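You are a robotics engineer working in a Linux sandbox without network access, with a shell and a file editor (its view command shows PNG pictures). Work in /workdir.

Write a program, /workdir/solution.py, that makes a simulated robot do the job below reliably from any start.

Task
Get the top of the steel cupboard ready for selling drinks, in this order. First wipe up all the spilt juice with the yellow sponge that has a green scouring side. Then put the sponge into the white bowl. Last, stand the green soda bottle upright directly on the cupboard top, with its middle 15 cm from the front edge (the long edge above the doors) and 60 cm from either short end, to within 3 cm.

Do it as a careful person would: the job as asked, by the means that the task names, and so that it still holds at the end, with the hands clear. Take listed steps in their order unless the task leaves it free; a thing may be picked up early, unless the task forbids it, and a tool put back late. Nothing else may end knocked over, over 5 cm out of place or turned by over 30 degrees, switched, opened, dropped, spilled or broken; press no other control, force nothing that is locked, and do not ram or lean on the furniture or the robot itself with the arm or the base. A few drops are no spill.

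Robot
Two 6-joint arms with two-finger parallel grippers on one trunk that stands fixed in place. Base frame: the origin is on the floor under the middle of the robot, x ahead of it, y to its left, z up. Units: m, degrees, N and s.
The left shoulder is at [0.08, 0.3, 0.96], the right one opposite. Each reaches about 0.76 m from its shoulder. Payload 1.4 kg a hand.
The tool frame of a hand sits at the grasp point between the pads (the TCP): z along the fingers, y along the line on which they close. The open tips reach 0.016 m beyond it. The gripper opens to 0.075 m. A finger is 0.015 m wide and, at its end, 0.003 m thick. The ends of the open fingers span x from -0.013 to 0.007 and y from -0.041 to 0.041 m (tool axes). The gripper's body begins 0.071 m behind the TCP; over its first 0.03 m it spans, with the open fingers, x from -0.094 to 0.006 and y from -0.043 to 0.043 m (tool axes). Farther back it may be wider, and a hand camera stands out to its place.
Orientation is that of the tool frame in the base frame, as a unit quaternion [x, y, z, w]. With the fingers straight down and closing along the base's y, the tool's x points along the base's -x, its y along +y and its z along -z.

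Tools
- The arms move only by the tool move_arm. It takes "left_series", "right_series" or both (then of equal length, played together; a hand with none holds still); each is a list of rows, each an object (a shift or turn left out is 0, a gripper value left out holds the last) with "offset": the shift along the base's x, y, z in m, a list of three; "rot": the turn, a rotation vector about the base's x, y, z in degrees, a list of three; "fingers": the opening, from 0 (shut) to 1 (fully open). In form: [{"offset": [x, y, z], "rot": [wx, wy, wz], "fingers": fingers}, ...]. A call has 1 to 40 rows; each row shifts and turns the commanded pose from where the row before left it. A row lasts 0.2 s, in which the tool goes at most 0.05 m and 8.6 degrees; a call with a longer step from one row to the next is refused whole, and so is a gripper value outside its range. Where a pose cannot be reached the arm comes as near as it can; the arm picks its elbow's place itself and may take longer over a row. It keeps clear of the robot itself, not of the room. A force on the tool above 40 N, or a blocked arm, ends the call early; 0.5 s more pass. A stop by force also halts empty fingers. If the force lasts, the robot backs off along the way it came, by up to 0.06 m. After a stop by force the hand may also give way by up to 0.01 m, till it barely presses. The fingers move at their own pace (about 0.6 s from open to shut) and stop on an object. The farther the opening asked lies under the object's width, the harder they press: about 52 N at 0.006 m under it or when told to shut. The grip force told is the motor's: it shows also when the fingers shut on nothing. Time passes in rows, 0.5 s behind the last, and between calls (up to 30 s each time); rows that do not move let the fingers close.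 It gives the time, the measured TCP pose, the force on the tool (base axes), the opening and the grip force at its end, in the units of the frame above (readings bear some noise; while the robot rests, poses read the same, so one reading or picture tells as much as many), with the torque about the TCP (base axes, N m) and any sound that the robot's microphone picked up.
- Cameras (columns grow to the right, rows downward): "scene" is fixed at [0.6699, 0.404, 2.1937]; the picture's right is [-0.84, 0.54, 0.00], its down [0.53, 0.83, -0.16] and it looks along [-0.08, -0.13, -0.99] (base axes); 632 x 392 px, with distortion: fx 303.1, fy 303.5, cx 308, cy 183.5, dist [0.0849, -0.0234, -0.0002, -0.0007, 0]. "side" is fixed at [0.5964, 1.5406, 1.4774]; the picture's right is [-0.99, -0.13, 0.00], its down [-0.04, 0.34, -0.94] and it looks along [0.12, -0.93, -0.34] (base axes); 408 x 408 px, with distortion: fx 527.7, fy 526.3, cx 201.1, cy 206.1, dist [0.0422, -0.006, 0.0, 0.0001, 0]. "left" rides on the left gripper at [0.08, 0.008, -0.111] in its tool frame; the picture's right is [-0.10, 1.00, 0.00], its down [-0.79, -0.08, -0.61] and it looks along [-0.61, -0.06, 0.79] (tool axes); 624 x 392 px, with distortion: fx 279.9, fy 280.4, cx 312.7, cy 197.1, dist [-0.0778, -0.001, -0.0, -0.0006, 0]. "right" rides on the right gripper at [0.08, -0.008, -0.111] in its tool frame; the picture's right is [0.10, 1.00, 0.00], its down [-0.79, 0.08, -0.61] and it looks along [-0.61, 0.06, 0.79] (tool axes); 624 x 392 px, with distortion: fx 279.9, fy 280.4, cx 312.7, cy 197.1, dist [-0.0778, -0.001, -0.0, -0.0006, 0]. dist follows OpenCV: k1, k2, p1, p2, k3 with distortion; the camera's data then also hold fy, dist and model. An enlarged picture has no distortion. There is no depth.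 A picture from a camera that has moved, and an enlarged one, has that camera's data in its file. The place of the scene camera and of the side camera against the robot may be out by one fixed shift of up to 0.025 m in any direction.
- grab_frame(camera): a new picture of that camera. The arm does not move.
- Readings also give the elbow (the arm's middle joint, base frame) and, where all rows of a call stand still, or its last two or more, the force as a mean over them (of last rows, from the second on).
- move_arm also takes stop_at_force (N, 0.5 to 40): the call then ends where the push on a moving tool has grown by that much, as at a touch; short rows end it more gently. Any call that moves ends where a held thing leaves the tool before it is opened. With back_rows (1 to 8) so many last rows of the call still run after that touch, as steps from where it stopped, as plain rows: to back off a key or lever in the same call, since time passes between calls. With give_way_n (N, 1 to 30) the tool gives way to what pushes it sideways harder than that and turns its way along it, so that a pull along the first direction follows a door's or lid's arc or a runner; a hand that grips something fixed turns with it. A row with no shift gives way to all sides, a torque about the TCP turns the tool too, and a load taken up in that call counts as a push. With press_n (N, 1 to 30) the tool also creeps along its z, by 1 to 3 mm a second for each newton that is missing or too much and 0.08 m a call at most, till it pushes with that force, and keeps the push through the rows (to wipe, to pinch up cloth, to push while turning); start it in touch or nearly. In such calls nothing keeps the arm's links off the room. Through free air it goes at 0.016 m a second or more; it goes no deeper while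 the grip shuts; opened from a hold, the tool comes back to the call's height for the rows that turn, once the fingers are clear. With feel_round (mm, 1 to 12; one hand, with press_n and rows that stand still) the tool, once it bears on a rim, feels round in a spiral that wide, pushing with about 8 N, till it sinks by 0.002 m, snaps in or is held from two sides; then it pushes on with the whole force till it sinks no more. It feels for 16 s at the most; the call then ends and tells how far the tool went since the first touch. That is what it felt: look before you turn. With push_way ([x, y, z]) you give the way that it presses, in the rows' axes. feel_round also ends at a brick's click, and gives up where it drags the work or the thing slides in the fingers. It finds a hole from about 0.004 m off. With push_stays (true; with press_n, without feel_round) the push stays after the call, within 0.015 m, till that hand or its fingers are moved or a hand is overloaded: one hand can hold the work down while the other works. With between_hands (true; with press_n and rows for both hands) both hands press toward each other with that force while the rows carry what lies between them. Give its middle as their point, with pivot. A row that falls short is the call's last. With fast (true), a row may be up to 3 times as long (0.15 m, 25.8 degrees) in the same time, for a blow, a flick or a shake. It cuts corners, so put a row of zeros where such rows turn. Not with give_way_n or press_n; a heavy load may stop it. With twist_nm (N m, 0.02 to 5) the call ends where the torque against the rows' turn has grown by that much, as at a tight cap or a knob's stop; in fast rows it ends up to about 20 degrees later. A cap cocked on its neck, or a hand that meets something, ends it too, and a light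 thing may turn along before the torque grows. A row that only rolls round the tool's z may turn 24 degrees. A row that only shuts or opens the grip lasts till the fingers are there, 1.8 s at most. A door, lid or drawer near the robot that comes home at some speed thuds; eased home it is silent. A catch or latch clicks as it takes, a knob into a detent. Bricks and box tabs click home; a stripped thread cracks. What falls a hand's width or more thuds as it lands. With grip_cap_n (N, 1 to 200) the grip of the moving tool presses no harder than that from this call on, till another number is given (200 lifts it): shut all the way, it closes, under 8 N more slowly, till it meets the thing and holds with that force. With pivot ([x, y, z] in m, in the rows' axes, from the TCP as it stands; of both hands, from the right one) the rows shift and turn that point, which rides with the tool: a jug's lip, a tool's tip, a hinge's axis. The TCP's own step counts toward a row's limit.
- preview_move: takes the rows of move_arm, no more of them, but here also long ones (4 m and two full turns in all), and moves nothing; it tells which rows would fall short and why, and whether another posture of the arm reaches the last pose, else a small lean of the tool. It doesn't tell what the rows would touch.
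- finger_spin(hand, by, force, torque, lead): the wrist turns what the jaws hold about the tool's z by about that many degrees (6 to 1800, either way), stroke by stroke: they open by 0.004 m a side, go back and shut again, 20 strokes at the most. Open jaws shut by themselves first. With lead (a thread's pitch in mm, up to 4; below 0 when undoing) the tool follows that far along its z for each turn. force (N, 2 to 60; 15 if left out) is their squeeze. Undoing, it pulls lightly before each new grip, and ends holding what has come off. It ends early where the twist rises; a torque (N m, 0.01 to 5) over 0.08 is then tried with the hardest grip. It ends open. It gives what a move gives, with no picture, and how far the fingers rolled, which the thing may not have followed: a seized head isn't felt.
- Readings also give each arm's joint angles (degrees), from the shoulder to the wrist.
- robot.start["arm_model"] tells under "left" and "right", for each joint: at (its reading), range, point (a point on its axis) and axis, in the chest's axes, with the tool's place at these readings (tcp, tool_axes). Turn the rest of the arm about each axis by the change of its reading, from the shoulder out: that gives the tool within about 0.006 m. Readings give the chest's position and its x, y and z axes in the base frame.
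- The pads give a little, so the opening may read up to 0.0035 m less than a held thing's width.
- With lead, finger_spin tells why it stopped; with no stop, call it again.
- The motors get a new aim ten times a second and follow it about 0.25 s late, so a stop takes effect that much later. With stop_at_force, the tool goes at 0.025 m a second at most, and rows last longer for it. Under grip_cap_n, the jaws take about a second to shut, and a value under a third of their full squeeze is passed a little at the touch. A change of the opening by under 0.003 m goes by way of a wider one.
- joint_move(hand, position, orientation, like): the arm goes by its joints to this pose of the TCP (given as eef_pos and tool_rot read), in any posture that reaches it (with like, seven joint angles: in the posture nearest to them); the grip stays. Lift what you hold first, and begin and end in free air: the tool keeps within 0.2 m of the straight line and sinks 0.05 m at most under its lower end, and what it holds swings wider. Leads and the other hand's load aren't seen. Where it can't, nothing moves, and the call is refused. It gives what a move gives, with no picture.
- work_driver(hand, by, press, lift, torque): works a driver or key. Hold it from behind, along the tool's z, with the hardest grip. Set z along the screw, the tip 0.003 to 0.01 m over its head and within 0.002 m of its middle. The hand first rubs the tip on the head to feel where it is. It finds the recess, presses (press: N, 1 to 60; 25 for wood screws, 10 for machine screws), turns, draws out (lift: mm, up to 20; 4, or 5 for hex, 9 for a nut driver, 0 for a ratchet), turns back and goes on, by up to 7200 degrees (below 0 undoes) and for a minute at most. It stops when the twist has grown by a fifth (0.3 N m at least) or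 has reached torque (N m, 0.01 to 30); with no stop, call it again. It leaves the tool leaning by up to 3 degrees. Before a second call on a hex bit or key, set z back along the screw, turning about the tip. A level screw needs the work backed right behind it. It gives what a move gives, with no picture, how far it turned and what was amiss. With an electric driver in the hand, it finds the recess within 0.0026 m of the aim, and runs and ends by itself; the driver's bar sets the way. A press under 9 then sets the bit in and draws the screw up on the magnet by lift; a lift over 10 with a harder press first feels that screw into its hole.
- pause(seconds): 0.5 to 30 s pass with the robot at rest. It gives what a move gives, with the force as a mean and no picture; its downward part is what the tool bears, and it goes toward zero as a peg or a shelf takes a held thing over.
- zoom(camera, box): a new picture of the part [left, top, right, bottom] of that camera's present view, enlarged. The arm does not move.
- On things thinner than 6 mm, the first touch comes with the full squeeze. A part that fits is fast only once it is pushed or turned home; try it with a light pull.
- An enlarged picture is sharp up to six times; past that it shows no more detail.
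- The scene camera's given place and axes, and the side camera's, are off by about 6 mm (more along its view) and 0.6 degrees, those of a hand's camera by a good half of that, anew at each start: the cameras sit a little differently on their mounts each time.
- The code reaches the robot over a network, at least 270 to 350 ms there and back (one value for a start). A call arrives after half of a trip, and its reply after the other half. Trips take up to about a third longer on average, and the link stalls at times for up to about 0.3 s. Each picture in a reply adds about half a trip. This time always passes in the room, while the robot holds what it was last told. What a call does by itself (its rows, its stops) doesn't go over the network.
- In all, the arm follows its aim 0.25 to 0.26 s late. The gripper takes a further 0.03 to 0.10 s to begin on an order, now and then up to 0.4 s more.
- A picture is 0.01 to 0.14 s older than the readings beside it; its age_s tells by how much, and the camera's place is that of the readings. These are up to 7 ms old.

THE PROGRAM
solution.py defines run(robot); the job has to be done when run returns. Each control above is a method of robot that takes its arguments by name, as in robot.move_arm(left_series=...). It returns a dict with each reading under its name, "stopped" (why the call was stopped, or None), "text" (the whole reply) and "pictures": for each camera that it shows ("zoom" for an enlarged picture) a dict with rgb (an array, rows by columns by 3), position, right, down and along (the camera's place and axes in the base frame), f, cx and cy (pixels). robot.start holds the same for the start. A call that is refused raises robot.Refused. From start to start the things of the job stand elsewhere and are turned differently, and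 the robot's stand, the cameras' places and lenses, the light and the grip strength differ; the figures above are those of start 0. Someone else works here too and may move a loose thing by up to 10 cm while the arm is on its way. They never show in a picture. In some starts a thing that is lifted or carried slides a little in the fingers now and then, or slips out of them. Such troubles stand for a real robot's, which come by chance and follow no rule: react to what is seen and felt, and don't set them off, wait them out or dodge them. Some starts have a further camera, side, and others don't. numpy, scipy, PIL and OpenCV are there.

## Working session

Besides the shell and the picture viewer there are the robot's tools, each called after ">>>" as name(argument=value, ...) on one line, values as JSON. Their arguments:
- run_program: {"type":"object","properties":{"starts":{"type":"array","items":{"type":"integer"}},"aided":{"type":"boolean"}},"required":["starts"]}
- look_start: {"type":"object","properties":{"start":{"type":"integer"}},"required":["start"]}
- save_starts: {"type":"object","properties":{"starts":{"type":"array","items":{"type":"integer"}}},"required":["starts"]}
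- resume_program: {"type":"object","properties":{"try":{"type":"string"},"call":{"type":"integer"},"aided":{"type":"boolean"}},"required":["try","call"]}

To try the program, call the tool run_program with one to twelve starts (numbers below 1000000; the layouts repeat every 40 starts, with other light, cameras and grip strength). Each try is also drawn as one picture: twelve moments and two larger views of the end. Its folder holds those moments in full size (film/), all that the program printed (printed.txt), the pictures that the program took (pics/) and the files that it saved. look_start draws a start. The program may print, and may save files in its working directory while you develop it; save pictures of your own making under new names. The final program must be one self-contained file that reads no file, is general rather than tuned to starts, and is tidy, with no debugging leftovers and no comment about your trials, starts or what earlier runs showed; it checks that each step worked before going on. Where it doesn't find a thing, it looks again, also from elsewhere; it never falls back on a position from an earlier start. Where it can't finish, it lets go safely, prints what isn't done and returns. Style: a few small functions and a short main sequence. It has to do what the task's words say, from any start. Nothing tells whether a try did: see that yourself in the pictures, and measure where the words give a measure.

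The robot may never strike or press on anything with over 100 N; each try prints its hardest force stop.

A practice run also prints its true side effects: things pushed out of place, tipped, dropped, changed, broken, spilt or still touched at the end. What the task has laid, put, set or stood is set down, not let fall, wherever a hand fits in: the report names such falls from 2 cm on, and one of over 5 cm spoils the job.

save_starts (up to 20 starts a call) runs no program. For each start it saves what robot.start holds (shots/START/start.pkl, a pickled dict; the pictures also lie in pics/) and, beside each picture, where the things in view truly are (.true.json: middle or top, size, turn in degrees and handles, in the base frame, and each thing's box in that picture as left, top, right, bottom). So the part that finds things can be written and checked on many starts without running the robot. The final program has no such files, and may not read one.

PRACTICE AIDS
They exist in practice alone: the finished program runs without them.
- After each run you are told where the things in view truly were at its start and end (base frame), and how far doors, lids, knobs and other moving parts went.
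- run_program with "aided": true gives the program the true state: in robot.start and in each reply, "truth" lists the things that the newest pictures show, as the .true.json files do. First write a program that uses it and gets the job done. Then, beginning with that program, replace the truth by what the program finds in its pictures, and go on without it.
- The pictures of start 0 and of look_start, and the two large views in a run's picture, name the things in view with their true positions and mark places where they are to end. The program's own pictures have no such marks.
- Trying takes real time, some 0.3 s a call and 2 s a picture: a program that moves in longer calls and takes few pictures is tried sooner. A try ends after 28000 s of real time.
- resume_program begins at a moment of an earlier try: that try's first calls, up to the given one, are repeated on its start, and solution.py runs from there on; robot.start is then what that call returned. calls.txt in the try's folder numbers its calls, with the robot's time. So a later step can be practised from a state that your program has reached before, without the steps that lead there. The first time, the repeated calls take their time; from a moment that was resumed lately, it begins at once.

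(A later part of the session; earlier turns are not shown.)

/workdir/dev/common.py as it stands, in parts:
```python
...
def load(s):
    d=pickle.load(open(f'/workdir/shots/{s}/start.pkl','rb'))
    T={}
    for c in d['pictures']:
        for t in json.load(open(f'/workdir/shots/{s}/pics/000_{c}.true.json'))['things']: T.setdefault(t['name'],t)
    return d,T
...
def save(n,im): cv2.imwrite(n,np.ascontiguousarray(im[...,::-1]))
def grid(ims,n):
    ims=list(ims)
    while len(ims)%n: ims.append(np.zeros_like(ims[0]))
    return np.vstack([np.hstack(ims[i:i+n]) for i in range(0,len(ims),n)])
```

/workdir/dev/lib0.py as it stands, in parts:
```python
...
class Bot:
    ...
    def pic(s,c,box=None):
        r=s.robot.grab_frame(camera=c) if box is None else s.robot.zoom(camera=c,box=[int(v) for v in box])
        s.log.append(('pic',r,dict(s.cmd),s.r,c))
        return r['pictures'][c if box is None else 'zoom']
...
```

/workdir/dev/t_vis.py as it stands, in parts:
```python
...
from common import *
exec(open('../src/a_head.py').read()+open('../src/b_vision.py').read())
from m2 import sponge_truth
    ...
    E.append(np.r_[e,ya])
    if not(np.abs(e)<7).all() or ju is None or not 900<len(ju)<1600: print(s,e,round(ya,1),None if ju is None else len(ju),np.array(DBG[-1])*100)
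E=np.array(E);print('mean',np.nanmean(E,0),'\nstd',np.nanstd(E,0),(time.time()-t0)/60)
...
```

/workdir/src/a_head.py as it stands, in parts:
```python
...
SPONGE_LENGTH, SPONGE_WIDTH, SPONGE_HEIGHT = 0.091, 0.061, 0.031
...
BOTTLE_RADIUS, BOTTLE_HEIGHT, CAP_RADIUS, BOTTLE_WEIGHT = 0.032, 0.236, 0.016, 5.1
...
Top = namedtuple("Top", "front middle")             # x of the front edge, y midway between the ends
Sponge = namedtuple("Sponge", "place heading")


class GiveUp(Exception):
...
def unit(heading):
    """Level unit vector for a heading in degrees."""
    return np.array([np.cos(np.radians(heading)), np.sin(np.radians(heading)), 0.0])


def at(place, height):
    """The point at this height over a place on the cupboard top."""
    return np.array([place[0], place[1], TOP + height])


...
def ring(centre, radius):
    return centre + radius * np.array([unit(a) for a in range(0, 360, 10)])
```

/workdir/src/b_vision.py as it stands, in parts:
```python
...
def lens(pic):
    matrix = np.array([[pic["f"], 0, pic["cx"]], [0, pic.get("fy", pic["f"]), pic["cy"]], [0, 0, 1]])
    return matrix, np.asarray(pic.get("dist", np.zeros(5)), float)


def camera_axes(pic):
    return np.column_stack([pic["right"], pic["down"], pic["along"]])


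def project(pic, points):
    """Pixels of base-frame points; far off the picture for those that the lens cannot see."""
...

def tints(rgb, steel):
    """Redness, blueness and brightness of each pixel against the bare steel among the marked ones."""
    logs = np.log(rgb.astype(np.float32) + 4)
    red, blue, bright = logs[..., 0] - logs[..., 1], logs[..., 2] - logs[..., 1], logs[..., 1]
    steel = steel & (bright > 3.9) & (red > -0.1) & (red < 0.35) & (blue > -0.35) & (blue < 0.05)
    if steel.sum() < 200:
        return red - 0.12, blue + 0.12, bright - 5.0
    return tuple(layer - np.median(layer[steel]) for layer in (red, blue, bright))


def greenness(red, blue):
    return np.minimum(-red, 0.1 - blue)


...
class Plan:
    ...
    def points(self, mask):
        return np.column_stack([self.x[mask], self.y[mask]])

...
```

View /workdir/dev/v.png

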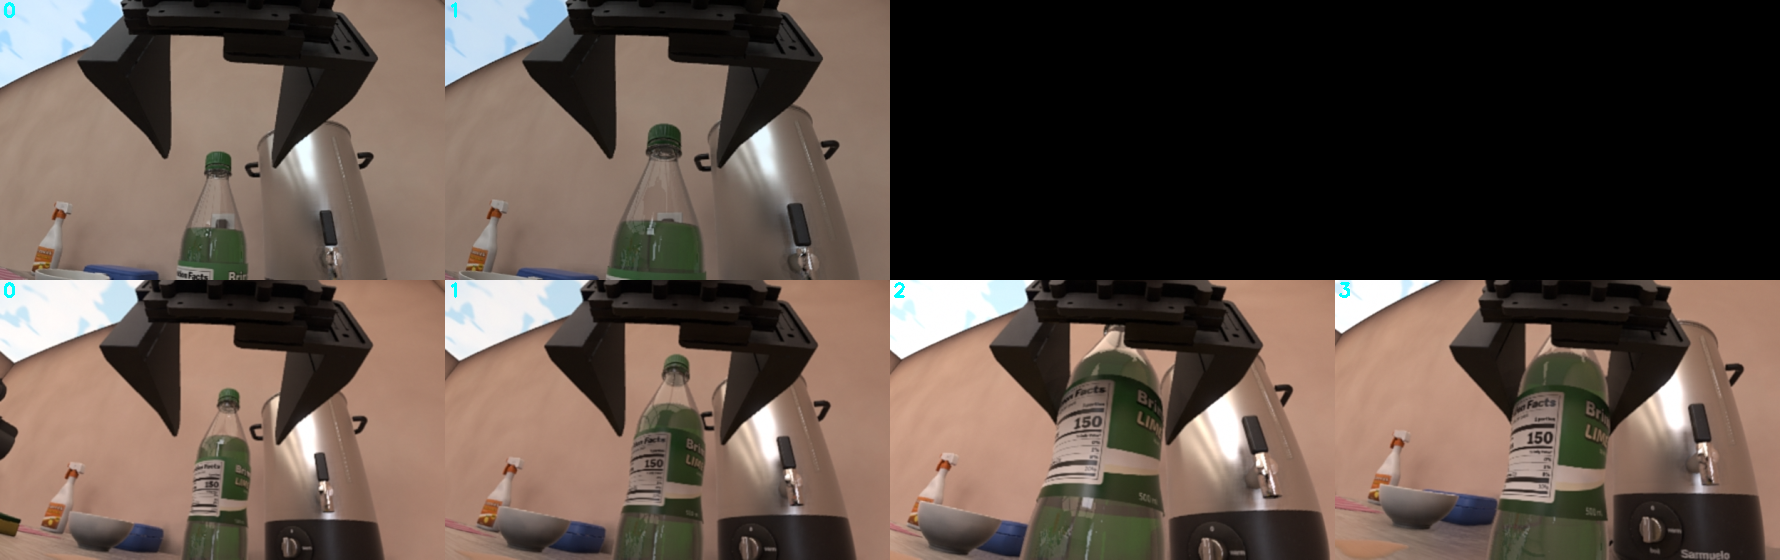

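```bash
cd /workdir && sed -i '/DBG.append/d' src/b_vision.py && sed -i 's/,np.array(DBG\[-1\])\*100)/)/; /^D=np.array(DBG)/d' dev/t_vis.py && cat > src/c_fit.py <<'EOF'


# ---------------------------------------------------------------- the hand camera against known shapes

COMPASS = np.array([unit(a)[:2] for a in range(0, 360, 15)])


def sponge_shapes(sponge):
    """The green layer of the sponge, as a list of one cloud of points."""
    corners = ring(0, 1)[:, :2] @ Rotation.from_euler("z", 5, degrees=True).as_matrix()[:2, :2]
    flat = np.sign(corners) * [SPONGE_LENGTH / 2 - 0.0045, SPONGE_WIDTH / 2 - 0.0045] + 0.006 * corners
    flat = flat @ [unit(sponge.heading), unit(sponge.heading + 90)]
    return [np.vstack([flat + at(sponge.place, SPONGE_HEIGHT - depth) for depth in (0, 0.008)])]


def bottle_shapes(place):
    """The bottle's cap and its filled body."""
    return [np.vstack([ring(at(place, height), radius) for height, radius in rings])
            for rings in (((BOTTLE_HEIGHT + 0.004, CAP_RADIUS), (BOTTLE_HEIGHT - 0.017, CAP_RADIUS)),
                          ((0.156, 0.029), (0.122, BOTTLE_RADIUS), (0.01, BOTTLE_RADIUS)))]


def green_outlines(pic):
    """The outlines of the green things in a hand's picture, and the pixels where one may be cut off."""
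    rows, columns = np.indices(pic["rgb"].shape[:2])
    sinking = (columns - pic["cx"]) * pic["right"][2] + (rows - pic["cy"]) * pic["down"][2] + pic["f"] * pic["along"][2]
    smooth = cv2.GaussianBlur(pic["rgb"], (0, 0), 0.7)
    red, blue, _ = tints(smooth, sinking < -0.2 * pic["f"])
    green = ndimage.binary_opening((red < -0.22) & (blue < 0.0), np.ones((3, 3)))
    gripper = ndimage.binary_opening((smooth.max(2) < 75) & ~green, np.ones((5, 5)))
    cut = ndimage.binary_dilation(gripper, np.ones((7, 7)), border_value=1)
    outlines, _ = cv2.findContours(green.astype(np.uint8), cv2.RETR_EXTERNAL, cv2.CHAIN_APPROX_NONE)
    return [outline[:, 0] for outline in outlines if len(outline) > 40], cut


def matching_outline(pic, outlines, shape):
    """The outline that is most like a shape in place and size, or None."""
    def extent(pixels):
        hull = cv2.convexHull(np.clip(pixels, 0, pic["rgb"].shape[1::-1]).astype(np.float32))[:, 0]
        return (hull.min(0) + hull.max(0)) / 2, np.log(cv2.contourArea(hull) + 1)

    middle, size = extent(project(pic, shape))
    costs = [np.sum(((m - middle) / 70) ** 2) + ((s - size) / 0.6) ** 2 for m, s in map(extent, outlines)]
    return outlines[np.argmin(costs)] if costs and min(costs) < 4 else None


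def fit_hand(pic, tcp, shapes, leeway):
    """The shift and the twist about the TCP with which the camera would see the shapes as it does, or None.

    Each shape is compared by how far it reaches across the picture in all directions.
    """
    outlines, cut = green_outlines(pic)
    seen = []
    for shape in shapes:
        outline = matching_outline(pic, outlines, shape)
        if outline is None:
            return None
        reach = cv2.undistortPoints(outline[:, None].astype(float), *lens(pic))[:, 0] @ COMPASS.T * pic["f"]
        clear = reach.max(0) - reach[cut[outline[:, 1], outline[:, 0]]].max(0, initial=-1e4) > 1.5
        seen.append((shape, COMPASS[clear], reach.max(0)[clear] + 0.5))

    def misfit(change):
        twist = Rotation.from_rotvec(change[3:], degrees=True).as_matrix()
        eye, axes = tcp + change[:3] + twist @ (pic["position"] - tcp), twist @ camera_axes(pic)
        views = [((shape - eye) @ axes, ways, reach) for shape, ways, reach in seen]
        return np.concatenate([(view[:, :2] / view[:, 2:] @ ways.T).max(0) * pic["f"] - reach
                               for view, ways, reach in views])

    if sum(len(reach) for _, _, reach in seen) < 10:
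        return None
    doubt, change = np.array([leeway, leeway, 0.007, 2.5, 2.5, 3.0]), np.zeros(6)
    for tolerance in (30, 5, 1):
        change = optimize.least_squares(lambda x: np.r_[np.arcsinh(misfit(x) / tolerance) * tolerance, x / doubt],
                                        change, x_scale=doubt).x
    note('fit', (change * [1000, 1000, 1000, 1, 1, 1]).round(1), 'n', len(misfit(change)), 'med', np.median(abs(misfit(change))).round(2))
    if np.median(abs(misfit(change))) > 2.5:
        return None
    return change[:3], Rotation.from_rotvec(change[3:], degrees=True).as_matrix()
EOF
cat > dev/t_fit.py <<'EOF'
import sys,pickle,glob
note=lambda *a:print('   new',*a)
ns={}
exec(open('lib0.py').read()+open('lib1.py').read(),ns)
exec(''.join(open('../src/'+f).read() for f in('a_head.py','b_vision.py','c_fit.py')))
class B: pass
for run in sys.argv[1:]:
    L=pickle.load(open('../runs/'+run+'/log.pkl','rb'));T=ns['truth'](L[0][1]);print(run)
    sc=[e for e in L if e[0]=='pic' and e[4]=='scene']
    ref=ns['reference'](sc[0][1]['pictures']['scene'] if sc and 'scene' in sc[0][1]['pictures'] else L[0][1]['pictures']['scene'],T)
    for e in L:
        if e[0]=='pic' and e[4] in('left','right') and e[4] in e[1]['pictures']:
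            h=e[4];p=e[1]['pictures'][h];r=e[3];tcp,R=ns['pose'](r,h)
            if h=='right':
                print('  tcp',tcp);fit_hand(p,tcp,bottle_shapes(T['soda bottle']['centre']),0.015);continue
            pit=np.degrees(np.arccos(-R[2,2]))
            if r[h+'_width']<0.07 or pit<35 or tcp[2]<0.94 or np.linalg.norm(tcp-T['sponge']['centre'])>0.17: continue
            b=B();b.r=r;b.pic=lambda h:p
            print('  tcp',tcp,round(pit),end=' ')
            try: ns['handfit'](b,h,ref)
            except Exception as x: print(x)
            c,y=ns['sponge_truth'](T)
            fit_hand(p,tcp,sponge_shapes(Sponge(c,np.degrees(y))),0.015)
EOF
cd dev; python3 t_fit.py 004_start0 004_start2 004_start6 005_start0 005_start8 006_start8 006_start13 007_start0 007_start4 2>&1 | cut -c1-200 | grep -v scale; python3 -c "
from common import *
d,T=load(0)
for j in d['arm_model']['left']['joints'] if 'joints' in d['arm_model']['left'] else d['arm_model']['left']: print(j if isinstance(j,str) else j['range'])"
```

```text
004_start0
004_start2
  tcp [0.6002 0.348  1.0613] 45 fit dp [-2.2  2.6  0. ] dR [ 0.   1.8 -1.5] n 24 med 0.19 sjc
004_start6
005_start0
005_start8
  tcp [0.5502 0.2579 0.9864] 45 fit dp [ 3.6  4.2 -4.5] dR [ 0.  -0.2  1.4] n 50 med 0.58 sjc
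   new fit [ 3.   3.7 -4.2  0.7 -0.2  1. ] n 24 med 0.28
  tcp [0.558  0.2547 0.9674] 45 fit dp [ 4.3  4.1 -4.8] dR [ 0.3 -0.3  2. ] n 46 med 0.69 sjc
   new fit [ 3.1  3.8 -4.1  0.7 -0.   1.4] n 20 med 0.28
006_start8
  tcp [0.5506 0.2581 0.9903] 50 fit dp [ 4.3  4.5 -4.7] dR [-0.1 -0.1  1.5] n 47 med 0.77 sjc
   new fit [ 3.5  4.1 -4.3  0.3 -0.3  1.1] n 20 med 0.24
  tcp [0.5573 0.2533 0.958 ] 50 fit dp [ 4.   3.8 -4. ] dR [-0.1  0.   4.1] n 44 med 0.84 sjc
   new fit [ 2.8  4.1 -3.8  0.3 -0.6  0.6] n 20 med 0.33
006_start13
  tcp [0.5835 0.273  0.9859] 50 fit dp [-4.3  1.7 -4.6] dR [-2.7 -0.7 -0.6] n 38 med 0.55 sjc
   new fit [-4.8  1.  -4.1 -1.9 -0.6 -0.6] n 19 med 0.3
  tcp [0.6059 0.2748 0.9587] 50 fit dp [-4.   1.3 -4.3] dR [-2.7 -0.3 -3.4] n 27 med 0.27 sc
   new fit [-4.2  0.5 -4.1 -1.8 -0.2 -0.4] n 18 med 0.21
007_start0
  tcp [ 0.4602 -0.1819  1.1209]
   new fit [-31.4 -19.9 -13.   -5.5  14.3  -1.4] n 37 med 1.93
  tcp [ 0.5173 -0.1644  1.1231]
   new fit [-49.7 -21.8 -32.4  -0.9  20.2  -0.3] n 30 med 2.01
007_start4
  tcp [ 0.4601 -0.1824  1.0356]
  tcp [ 0.5179 -0.1653  1.0356]
  tcp [ 0.5742 -0.1473  1.038 ]
  tcp [ 0.5708 -0.1481  1.0409]
  tcp [0.5165 0.0422 1.0079]
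at
range
point
axis
slides
tcp
tool_axes
```

```bash
cd /workdir/dev && cat > t_bot.py <<'EOF'
import sys,pickle,glob
note=lambda *a:print('   new',*a)
from common import grid,save
exec(''.join(open('../src/'+f).read() for f in('a_head.py','b_vision.py','c_fit.py')))
ims=[]
for run in ('007_start0','007_start4'):
    L=pickle.load(open('../runs/'+run+'/log.pkl','rb'));T={t['name']:t for t in L[0][1]['truth']}
    for e in [e for e in L if e[0]=='pic' and e[4]=='right'][:2]:
        p=e[1]['pictures']['right'];o,cut=green_outlines(p);im=p['rgb'].copy()
        for c in o: im[c[:,1],c[:,0]]=(255,255,0)
        for s in bottle_shapes(T['soda bottle']['centre']):
            cv2.polylines(im,[cv2.convexHull(project(p,s).astype(np.int32))],True,(255,0,0))
        fit_hand(p,np.array(e[3]['right_eef_pos']),bottle_shapes(T['soda bottle']['centre']),0.015)
        ims.append(cv2.resize(im[::-1,::-1][:,190:440],None,fx=1.8,fy=1.8))
save('v.png',grid(ims,4))
print(L[0][1]['arm_model']['left']['range'])
EOF
python3 t_bot.py
```

```text
   new fit [-31.4 -19.9 -13.   -5.5  14.3  -1.4] n 37 med 1.93
   new fit [-49.7 -21.8 -32.4  -0.9  20.2  -0.3] n 30 med 2.01
[[-148.0, 173.0], [-88.0, 118.0], [0.0, 0.0], [2.0, 175.0], [-88.0, 88.0], [2.0, 178.0], [-118.0, 118.0]]
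```

View /workdir/dev/v.png

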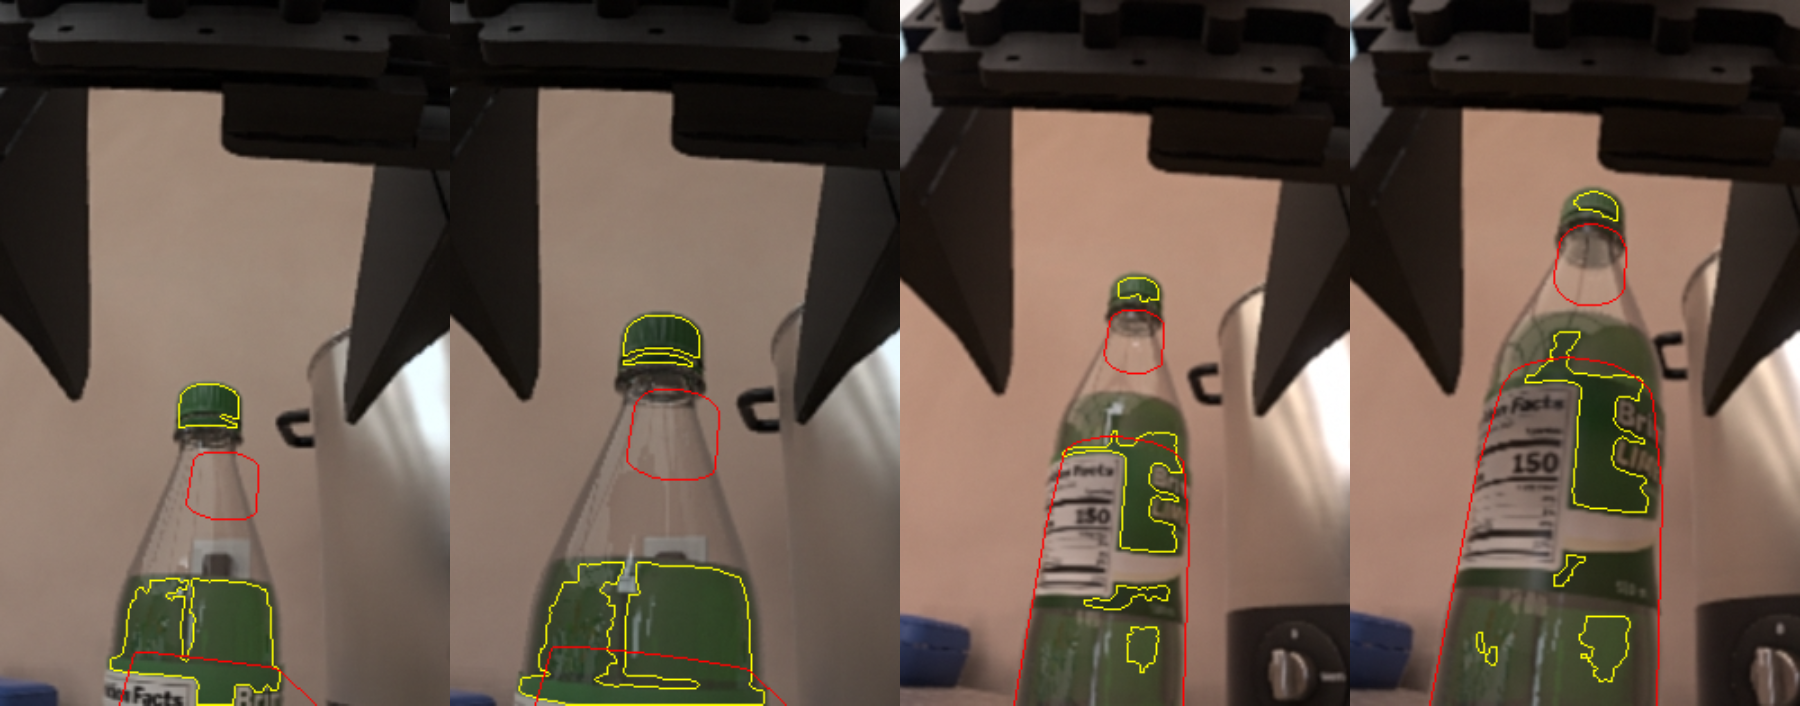

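```bash
cd /workdir/dev && cat > t_g.py <<'EOF'
import sys,pickle,glob,numpy as np,cv2
from common import grid,save
ims=[]
for run,cam,k in (('007_start0','right',1),('007_start4','right',0),('007_start4','right',1),('006_start13','left',0),('006_start8','left',1),('005_start0','left',0)):
    L=pickle.load(open('../runs/'+run+'/log.pkl','rb'))
    p=[e for e in L if e[0]=='pic' and e[4]==cam][k][1]['pictures'][cam]
    im=cv2.GaussianBlur(p['rgb'],(0,0),0.7);lg=np.log(im+4.0);r=lg[...,0]-lg[...,1];b=lg[...,2]-lg[...,1];ok=lg[...,1]>4.3
    print(run,np.median(r[ok]).round(2),np.median(b[ok]).round(2));r-=np.median(r[ok]);b-=np.median(b[ok]);g=-(r+b)/2
    v=np.zeros_like(im);v[g>0.1]=(0,0,160);v[g>0.14]=(0,160,160);v[g>0.18]=(0,200,0);v[g>0.25]=(255,255,0);v[(g>0.1)&(r>-0.25)]=(200,0,0)
    ims+= [cv2.resize(x[::-1,::-1][:,130:500],None,fx=0.8,fy=0.8) for x in (im,v)]
save('v.png',grid(ims,6))
EOF
python3 t_g.py
```

```text
007_start0 0.15 -0.11
007_start4 0.24 -0.15
007_start4 0.24 -0.15
006_start13 0.18 -0.12
006_start8 0.23 -0.19
005_start0 0.22 -0.12
```

View /workdir/dev/v.png

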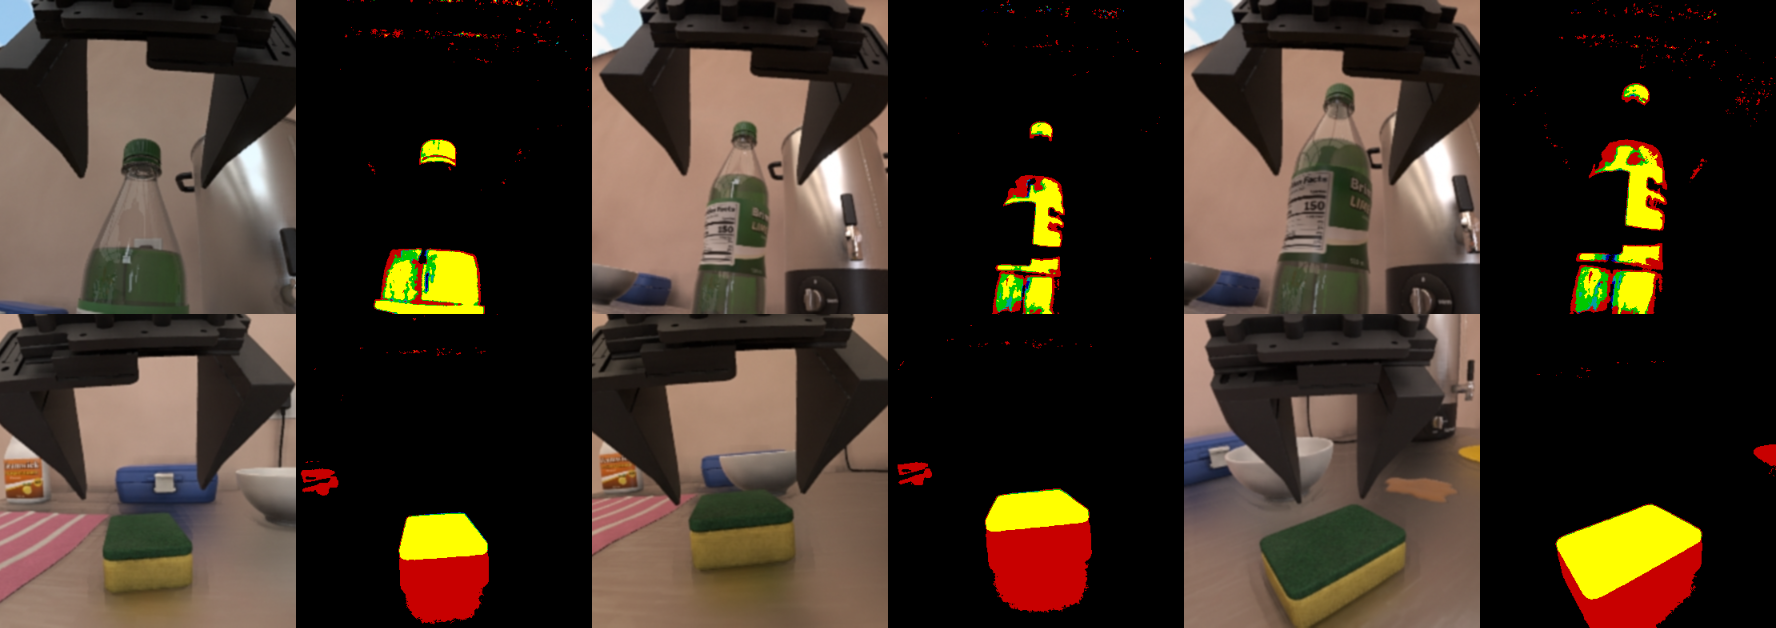

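```bash
cd /workdir && python3 - <<'EOF'
s=open('src/c_fit.py').read()
i=s.index('def sponge_shapes');j=s.index('def matching_outline')
s=s[:i]+'''def sponge_model(sponge):
    """The green layer of the sponge."""
    ways = np.array([unit(a)[:2] for a in range(5, 360, 10)])
    flat = np.sign(ways) * [SPONGE_LENGTH / 2 - 0.0045, SPONGE_WIDTH / 2 - 0.0045] + 0.006 * ways
    flat = flat @ [unit(sponge.heading), unit(sponge.heading + 90)]
    layer = np.vstack([flat + at(sponge.place, SPONGE_HEIGHT - depth) for depth in (0, 0.008)])
    return Model([layer], least_green=0.25, gap=1)


def bottle_model(place):
    """The bottle's cap and its filled body, which the label parts in the picture."""
    cap = [(BOTTLE_HEIGHT + 0.004, CAP_RADIUS), (BOTTLE_HEIGHT - 0.015, CAP_RADIUS)]
    body = [(0.156, 0.029), (0.122, BOTTLE_RADIUS), (0.01, BOTTLE_RADIUS)]
    return Model([np.vstack([ring(at(place, height), radius) for height, radius in rings]) for rings in (cap, body)],
                 least_green=0.1, gap=25)


def green_outlines(pic, model):
    """The outlines of the green things in a hand's picture, and the pixels where one may be cut off."""
    smooth = cv2.GaussianBlur(pic["rgb"], (0, 0), 0.7)
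    red, blue, _ = tints(smooth, smooth[..., 1] > 70)
    green = (red + blue < -0.2) & (red < -model.least_green) & (smooth[..., 1] > 20)
    green = ndimage.binary_opening(green, np.ones((3, 3)))
    gripper = ndimage.binary_opening((smooth.max(2) < 75) & ~green, np.ones((7, 7)))
    cut = ndimage.binary_dilation(gripper, np.ones((7, 7)), border_value=1)
    joined = cv2.morphologyEx(green.astype(np.uint8), cv2.MORPH_CLOSE, np.ones((model.gap, model.gap), np.uint8))
    outlines, _ = cv2.findContours(joined, cv2.RETR_EXTERNAL, cv2.CHAIN_APPROX_NONE)
    return [outline[:, 0] for outline in outlines if len(outline) > 40], cut


'''+s[j:]
s=s.replace("def fit_hand(pic, tcp, shapes, leeway)","def fit_hand(pic, tcp, model, leeway)").replace("green_outlines(pic)\n","green_outlines(pic, model)\n").replace("for shape in shapes:","for shape in model.shapes:")
s=s.replace("0.007, 2.5, 2.5, 3.0]","0.008, 3.0, 3.0, 3.0]")
open('src/c_fit.py','w').write(s)
s=open('src/a_head.py').read()
s=s.replace('''Sponge = namedtuple("Sponge", "place heading")
''','''Sponge = namedtuple("Sponge", "place heading")
Model = namedtuple("Model", "shapes least_green gap")   # convex clouds of points, and how they show in a picture
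''')
open('src/a_head.py','w').write(s)
s=open('src/b_vision.py').read()
i=s.index('def tints');j=s.index('def greenness')
s=s[:i]+'''def tints(rgb, ground):
    """Redness, blueness and brightness of each pixel against the plain ground among the marked pixels."""
    logs = np.log(rgb.astype(np.float32) + 4)
    red, blue, bright = logs[..., 0] - logs[..., 1], logs[..., 2] - logs[..., 1], logs[..., 1]
    ground = ground & (bright > 3.9) & (red > -0.1) & (red < 0.45) & (blue > -0.4) & (blue < 0.05)
    if ground.sum() < 200:
        return red - 0.12, blue + 0.12, bright - 5.0
    return tuple(layer - np.median(layer[ground]) for layer in (red, blue, bright))


'''+s[j:]
open('src/b_vision.py','w').write(s)
s=open('dev/t_bot.py').read()
s=s.replace("green_outlines(p)","green_outlines(p,bottle_model([0,0]))").replace("for s in bottle_shapes(T['soda bottle']['centre']):","tcp=np.array(e[3]['right_eef_pos']);f=fit_hand(p,tcp,bottle_model(T['soda bottle']['centre']),0.015);p=dict(p,position=tcp+f[0]+f[1]@(p['position']-tcp),**{k:f[1]@p[k] for k in('right','down','along')})\n        for s in bottle_model(T['soda bottle']['centre']).shapes:").replace("        fit_hand(p,np.array(e[3]['right_eef_pos']),bottle_shapes(T['soda bottle']['centre']),0.015)\n","")
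open('dev/t_bot.py','w').write(s)
s=open('dev/t_fit.py').read()
s=s.replace('bottle_shapes','bottle_model').replace('sponge_shapes','sponge_model');open('dev/t_fit.py','w').write(s)
EOF
cd dev; python3 t_bot.py; python3 t_fit.py 005_start8 006_start8 006_start13 | grep new
```

```text
   new fit [ 2.3  3.6 -3.9  0.7 -0.3  1. ] n 24 med 0.26
   new fit [ 2.9  3.9 -4.1  0.7 -0.1  1.3] n 20 med 0.19
   new fit [ 2.3  4.1 -3.8  0.3 -0.3  0.9] n 20 med 0.29
   new fit [ 2.7  4.  -3.7  0.3 -0.5  0.8] n 20 med 0.28
   new fit [-5.2  0.7 -3.9 -1.8 -0.6 -0.3] n 20 med 0.29
   new fit [-4.3  0.4 -4.2 -1.6 -0.2  0. ] n 18 med 0.19Traceback (most recent call last):
  File "/workdir/dev/t_bot.py", line 11, in <module>
    tcp=np.array(e[3]['right_eef_pos']);f=fit_hand(p,tcp,bottle_model(T['soda bottle']['centre']),0.015);p=dict(p,position=tcp+f[0]+f[1]@(p['position']-tcp),**{k:f[1]@p[k] for k in('right','down','along')})
                                                                                                                               ~^^^
TypeError: 'NoneType' object is not subscriptable
```

View /workdir/dev/v.png

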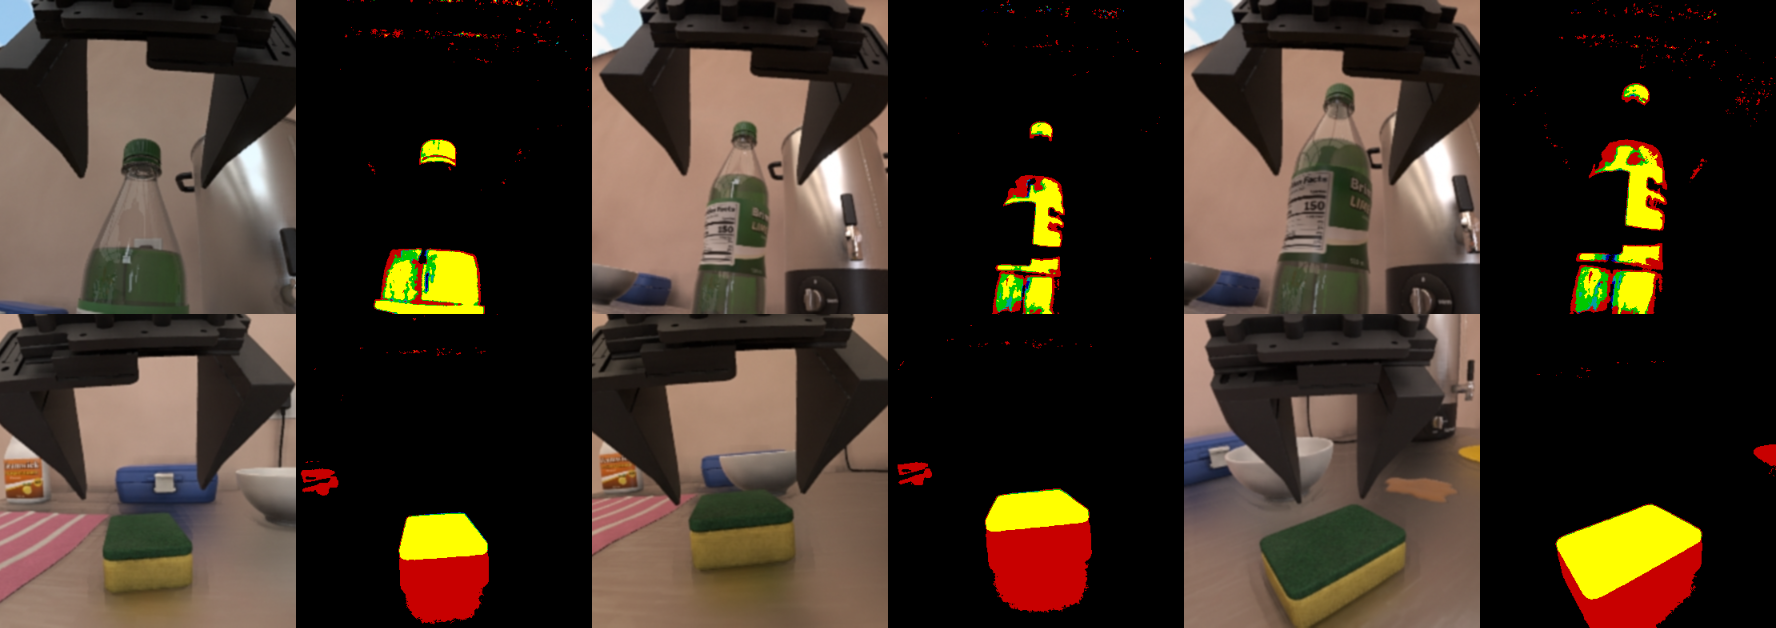

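```bash
cd /workdir/dev; sed -i "s/,0.015);p=dict/,0.015) or (np.zeros(3),np.eye(3));p=dict/" t_bot.py; python3 t_bot.py; python3 -c "
import pickle
L=pickle.load(open('../runs/007_start4/log.pkl','rb'));print([t for t in L[0][1]['truth'] if 'soda' in t['name']])"
```

```text
   new fit [ 14.3  -0.9 -19.2   2.1   4.7  -0.1] n 22 med 0.46
   new fit [-31.7  -9.3 -14.8  -2.2  10.4   0.2] n 36 med 0.66
   new fit [-17.4  -3.8 -24.2  -0.7   7.    0.3] n 36 med 0.49
[[-148.0, 173.0], [-88.0, 118.0], [0.0, 0.0], [2.0, 175.0], [-88.0, 88.0], [2.0, 178.0], [-118.0, 118.0]]
[{'name': 'soda bottle', 'centre': [0.57, -0.15, 1.02], 'size': [0.066, 0.066, 0.233], 'yaw': 0.0, 'tilt': 0, 'foot_top_z': [0.904, 1.137]}]
```

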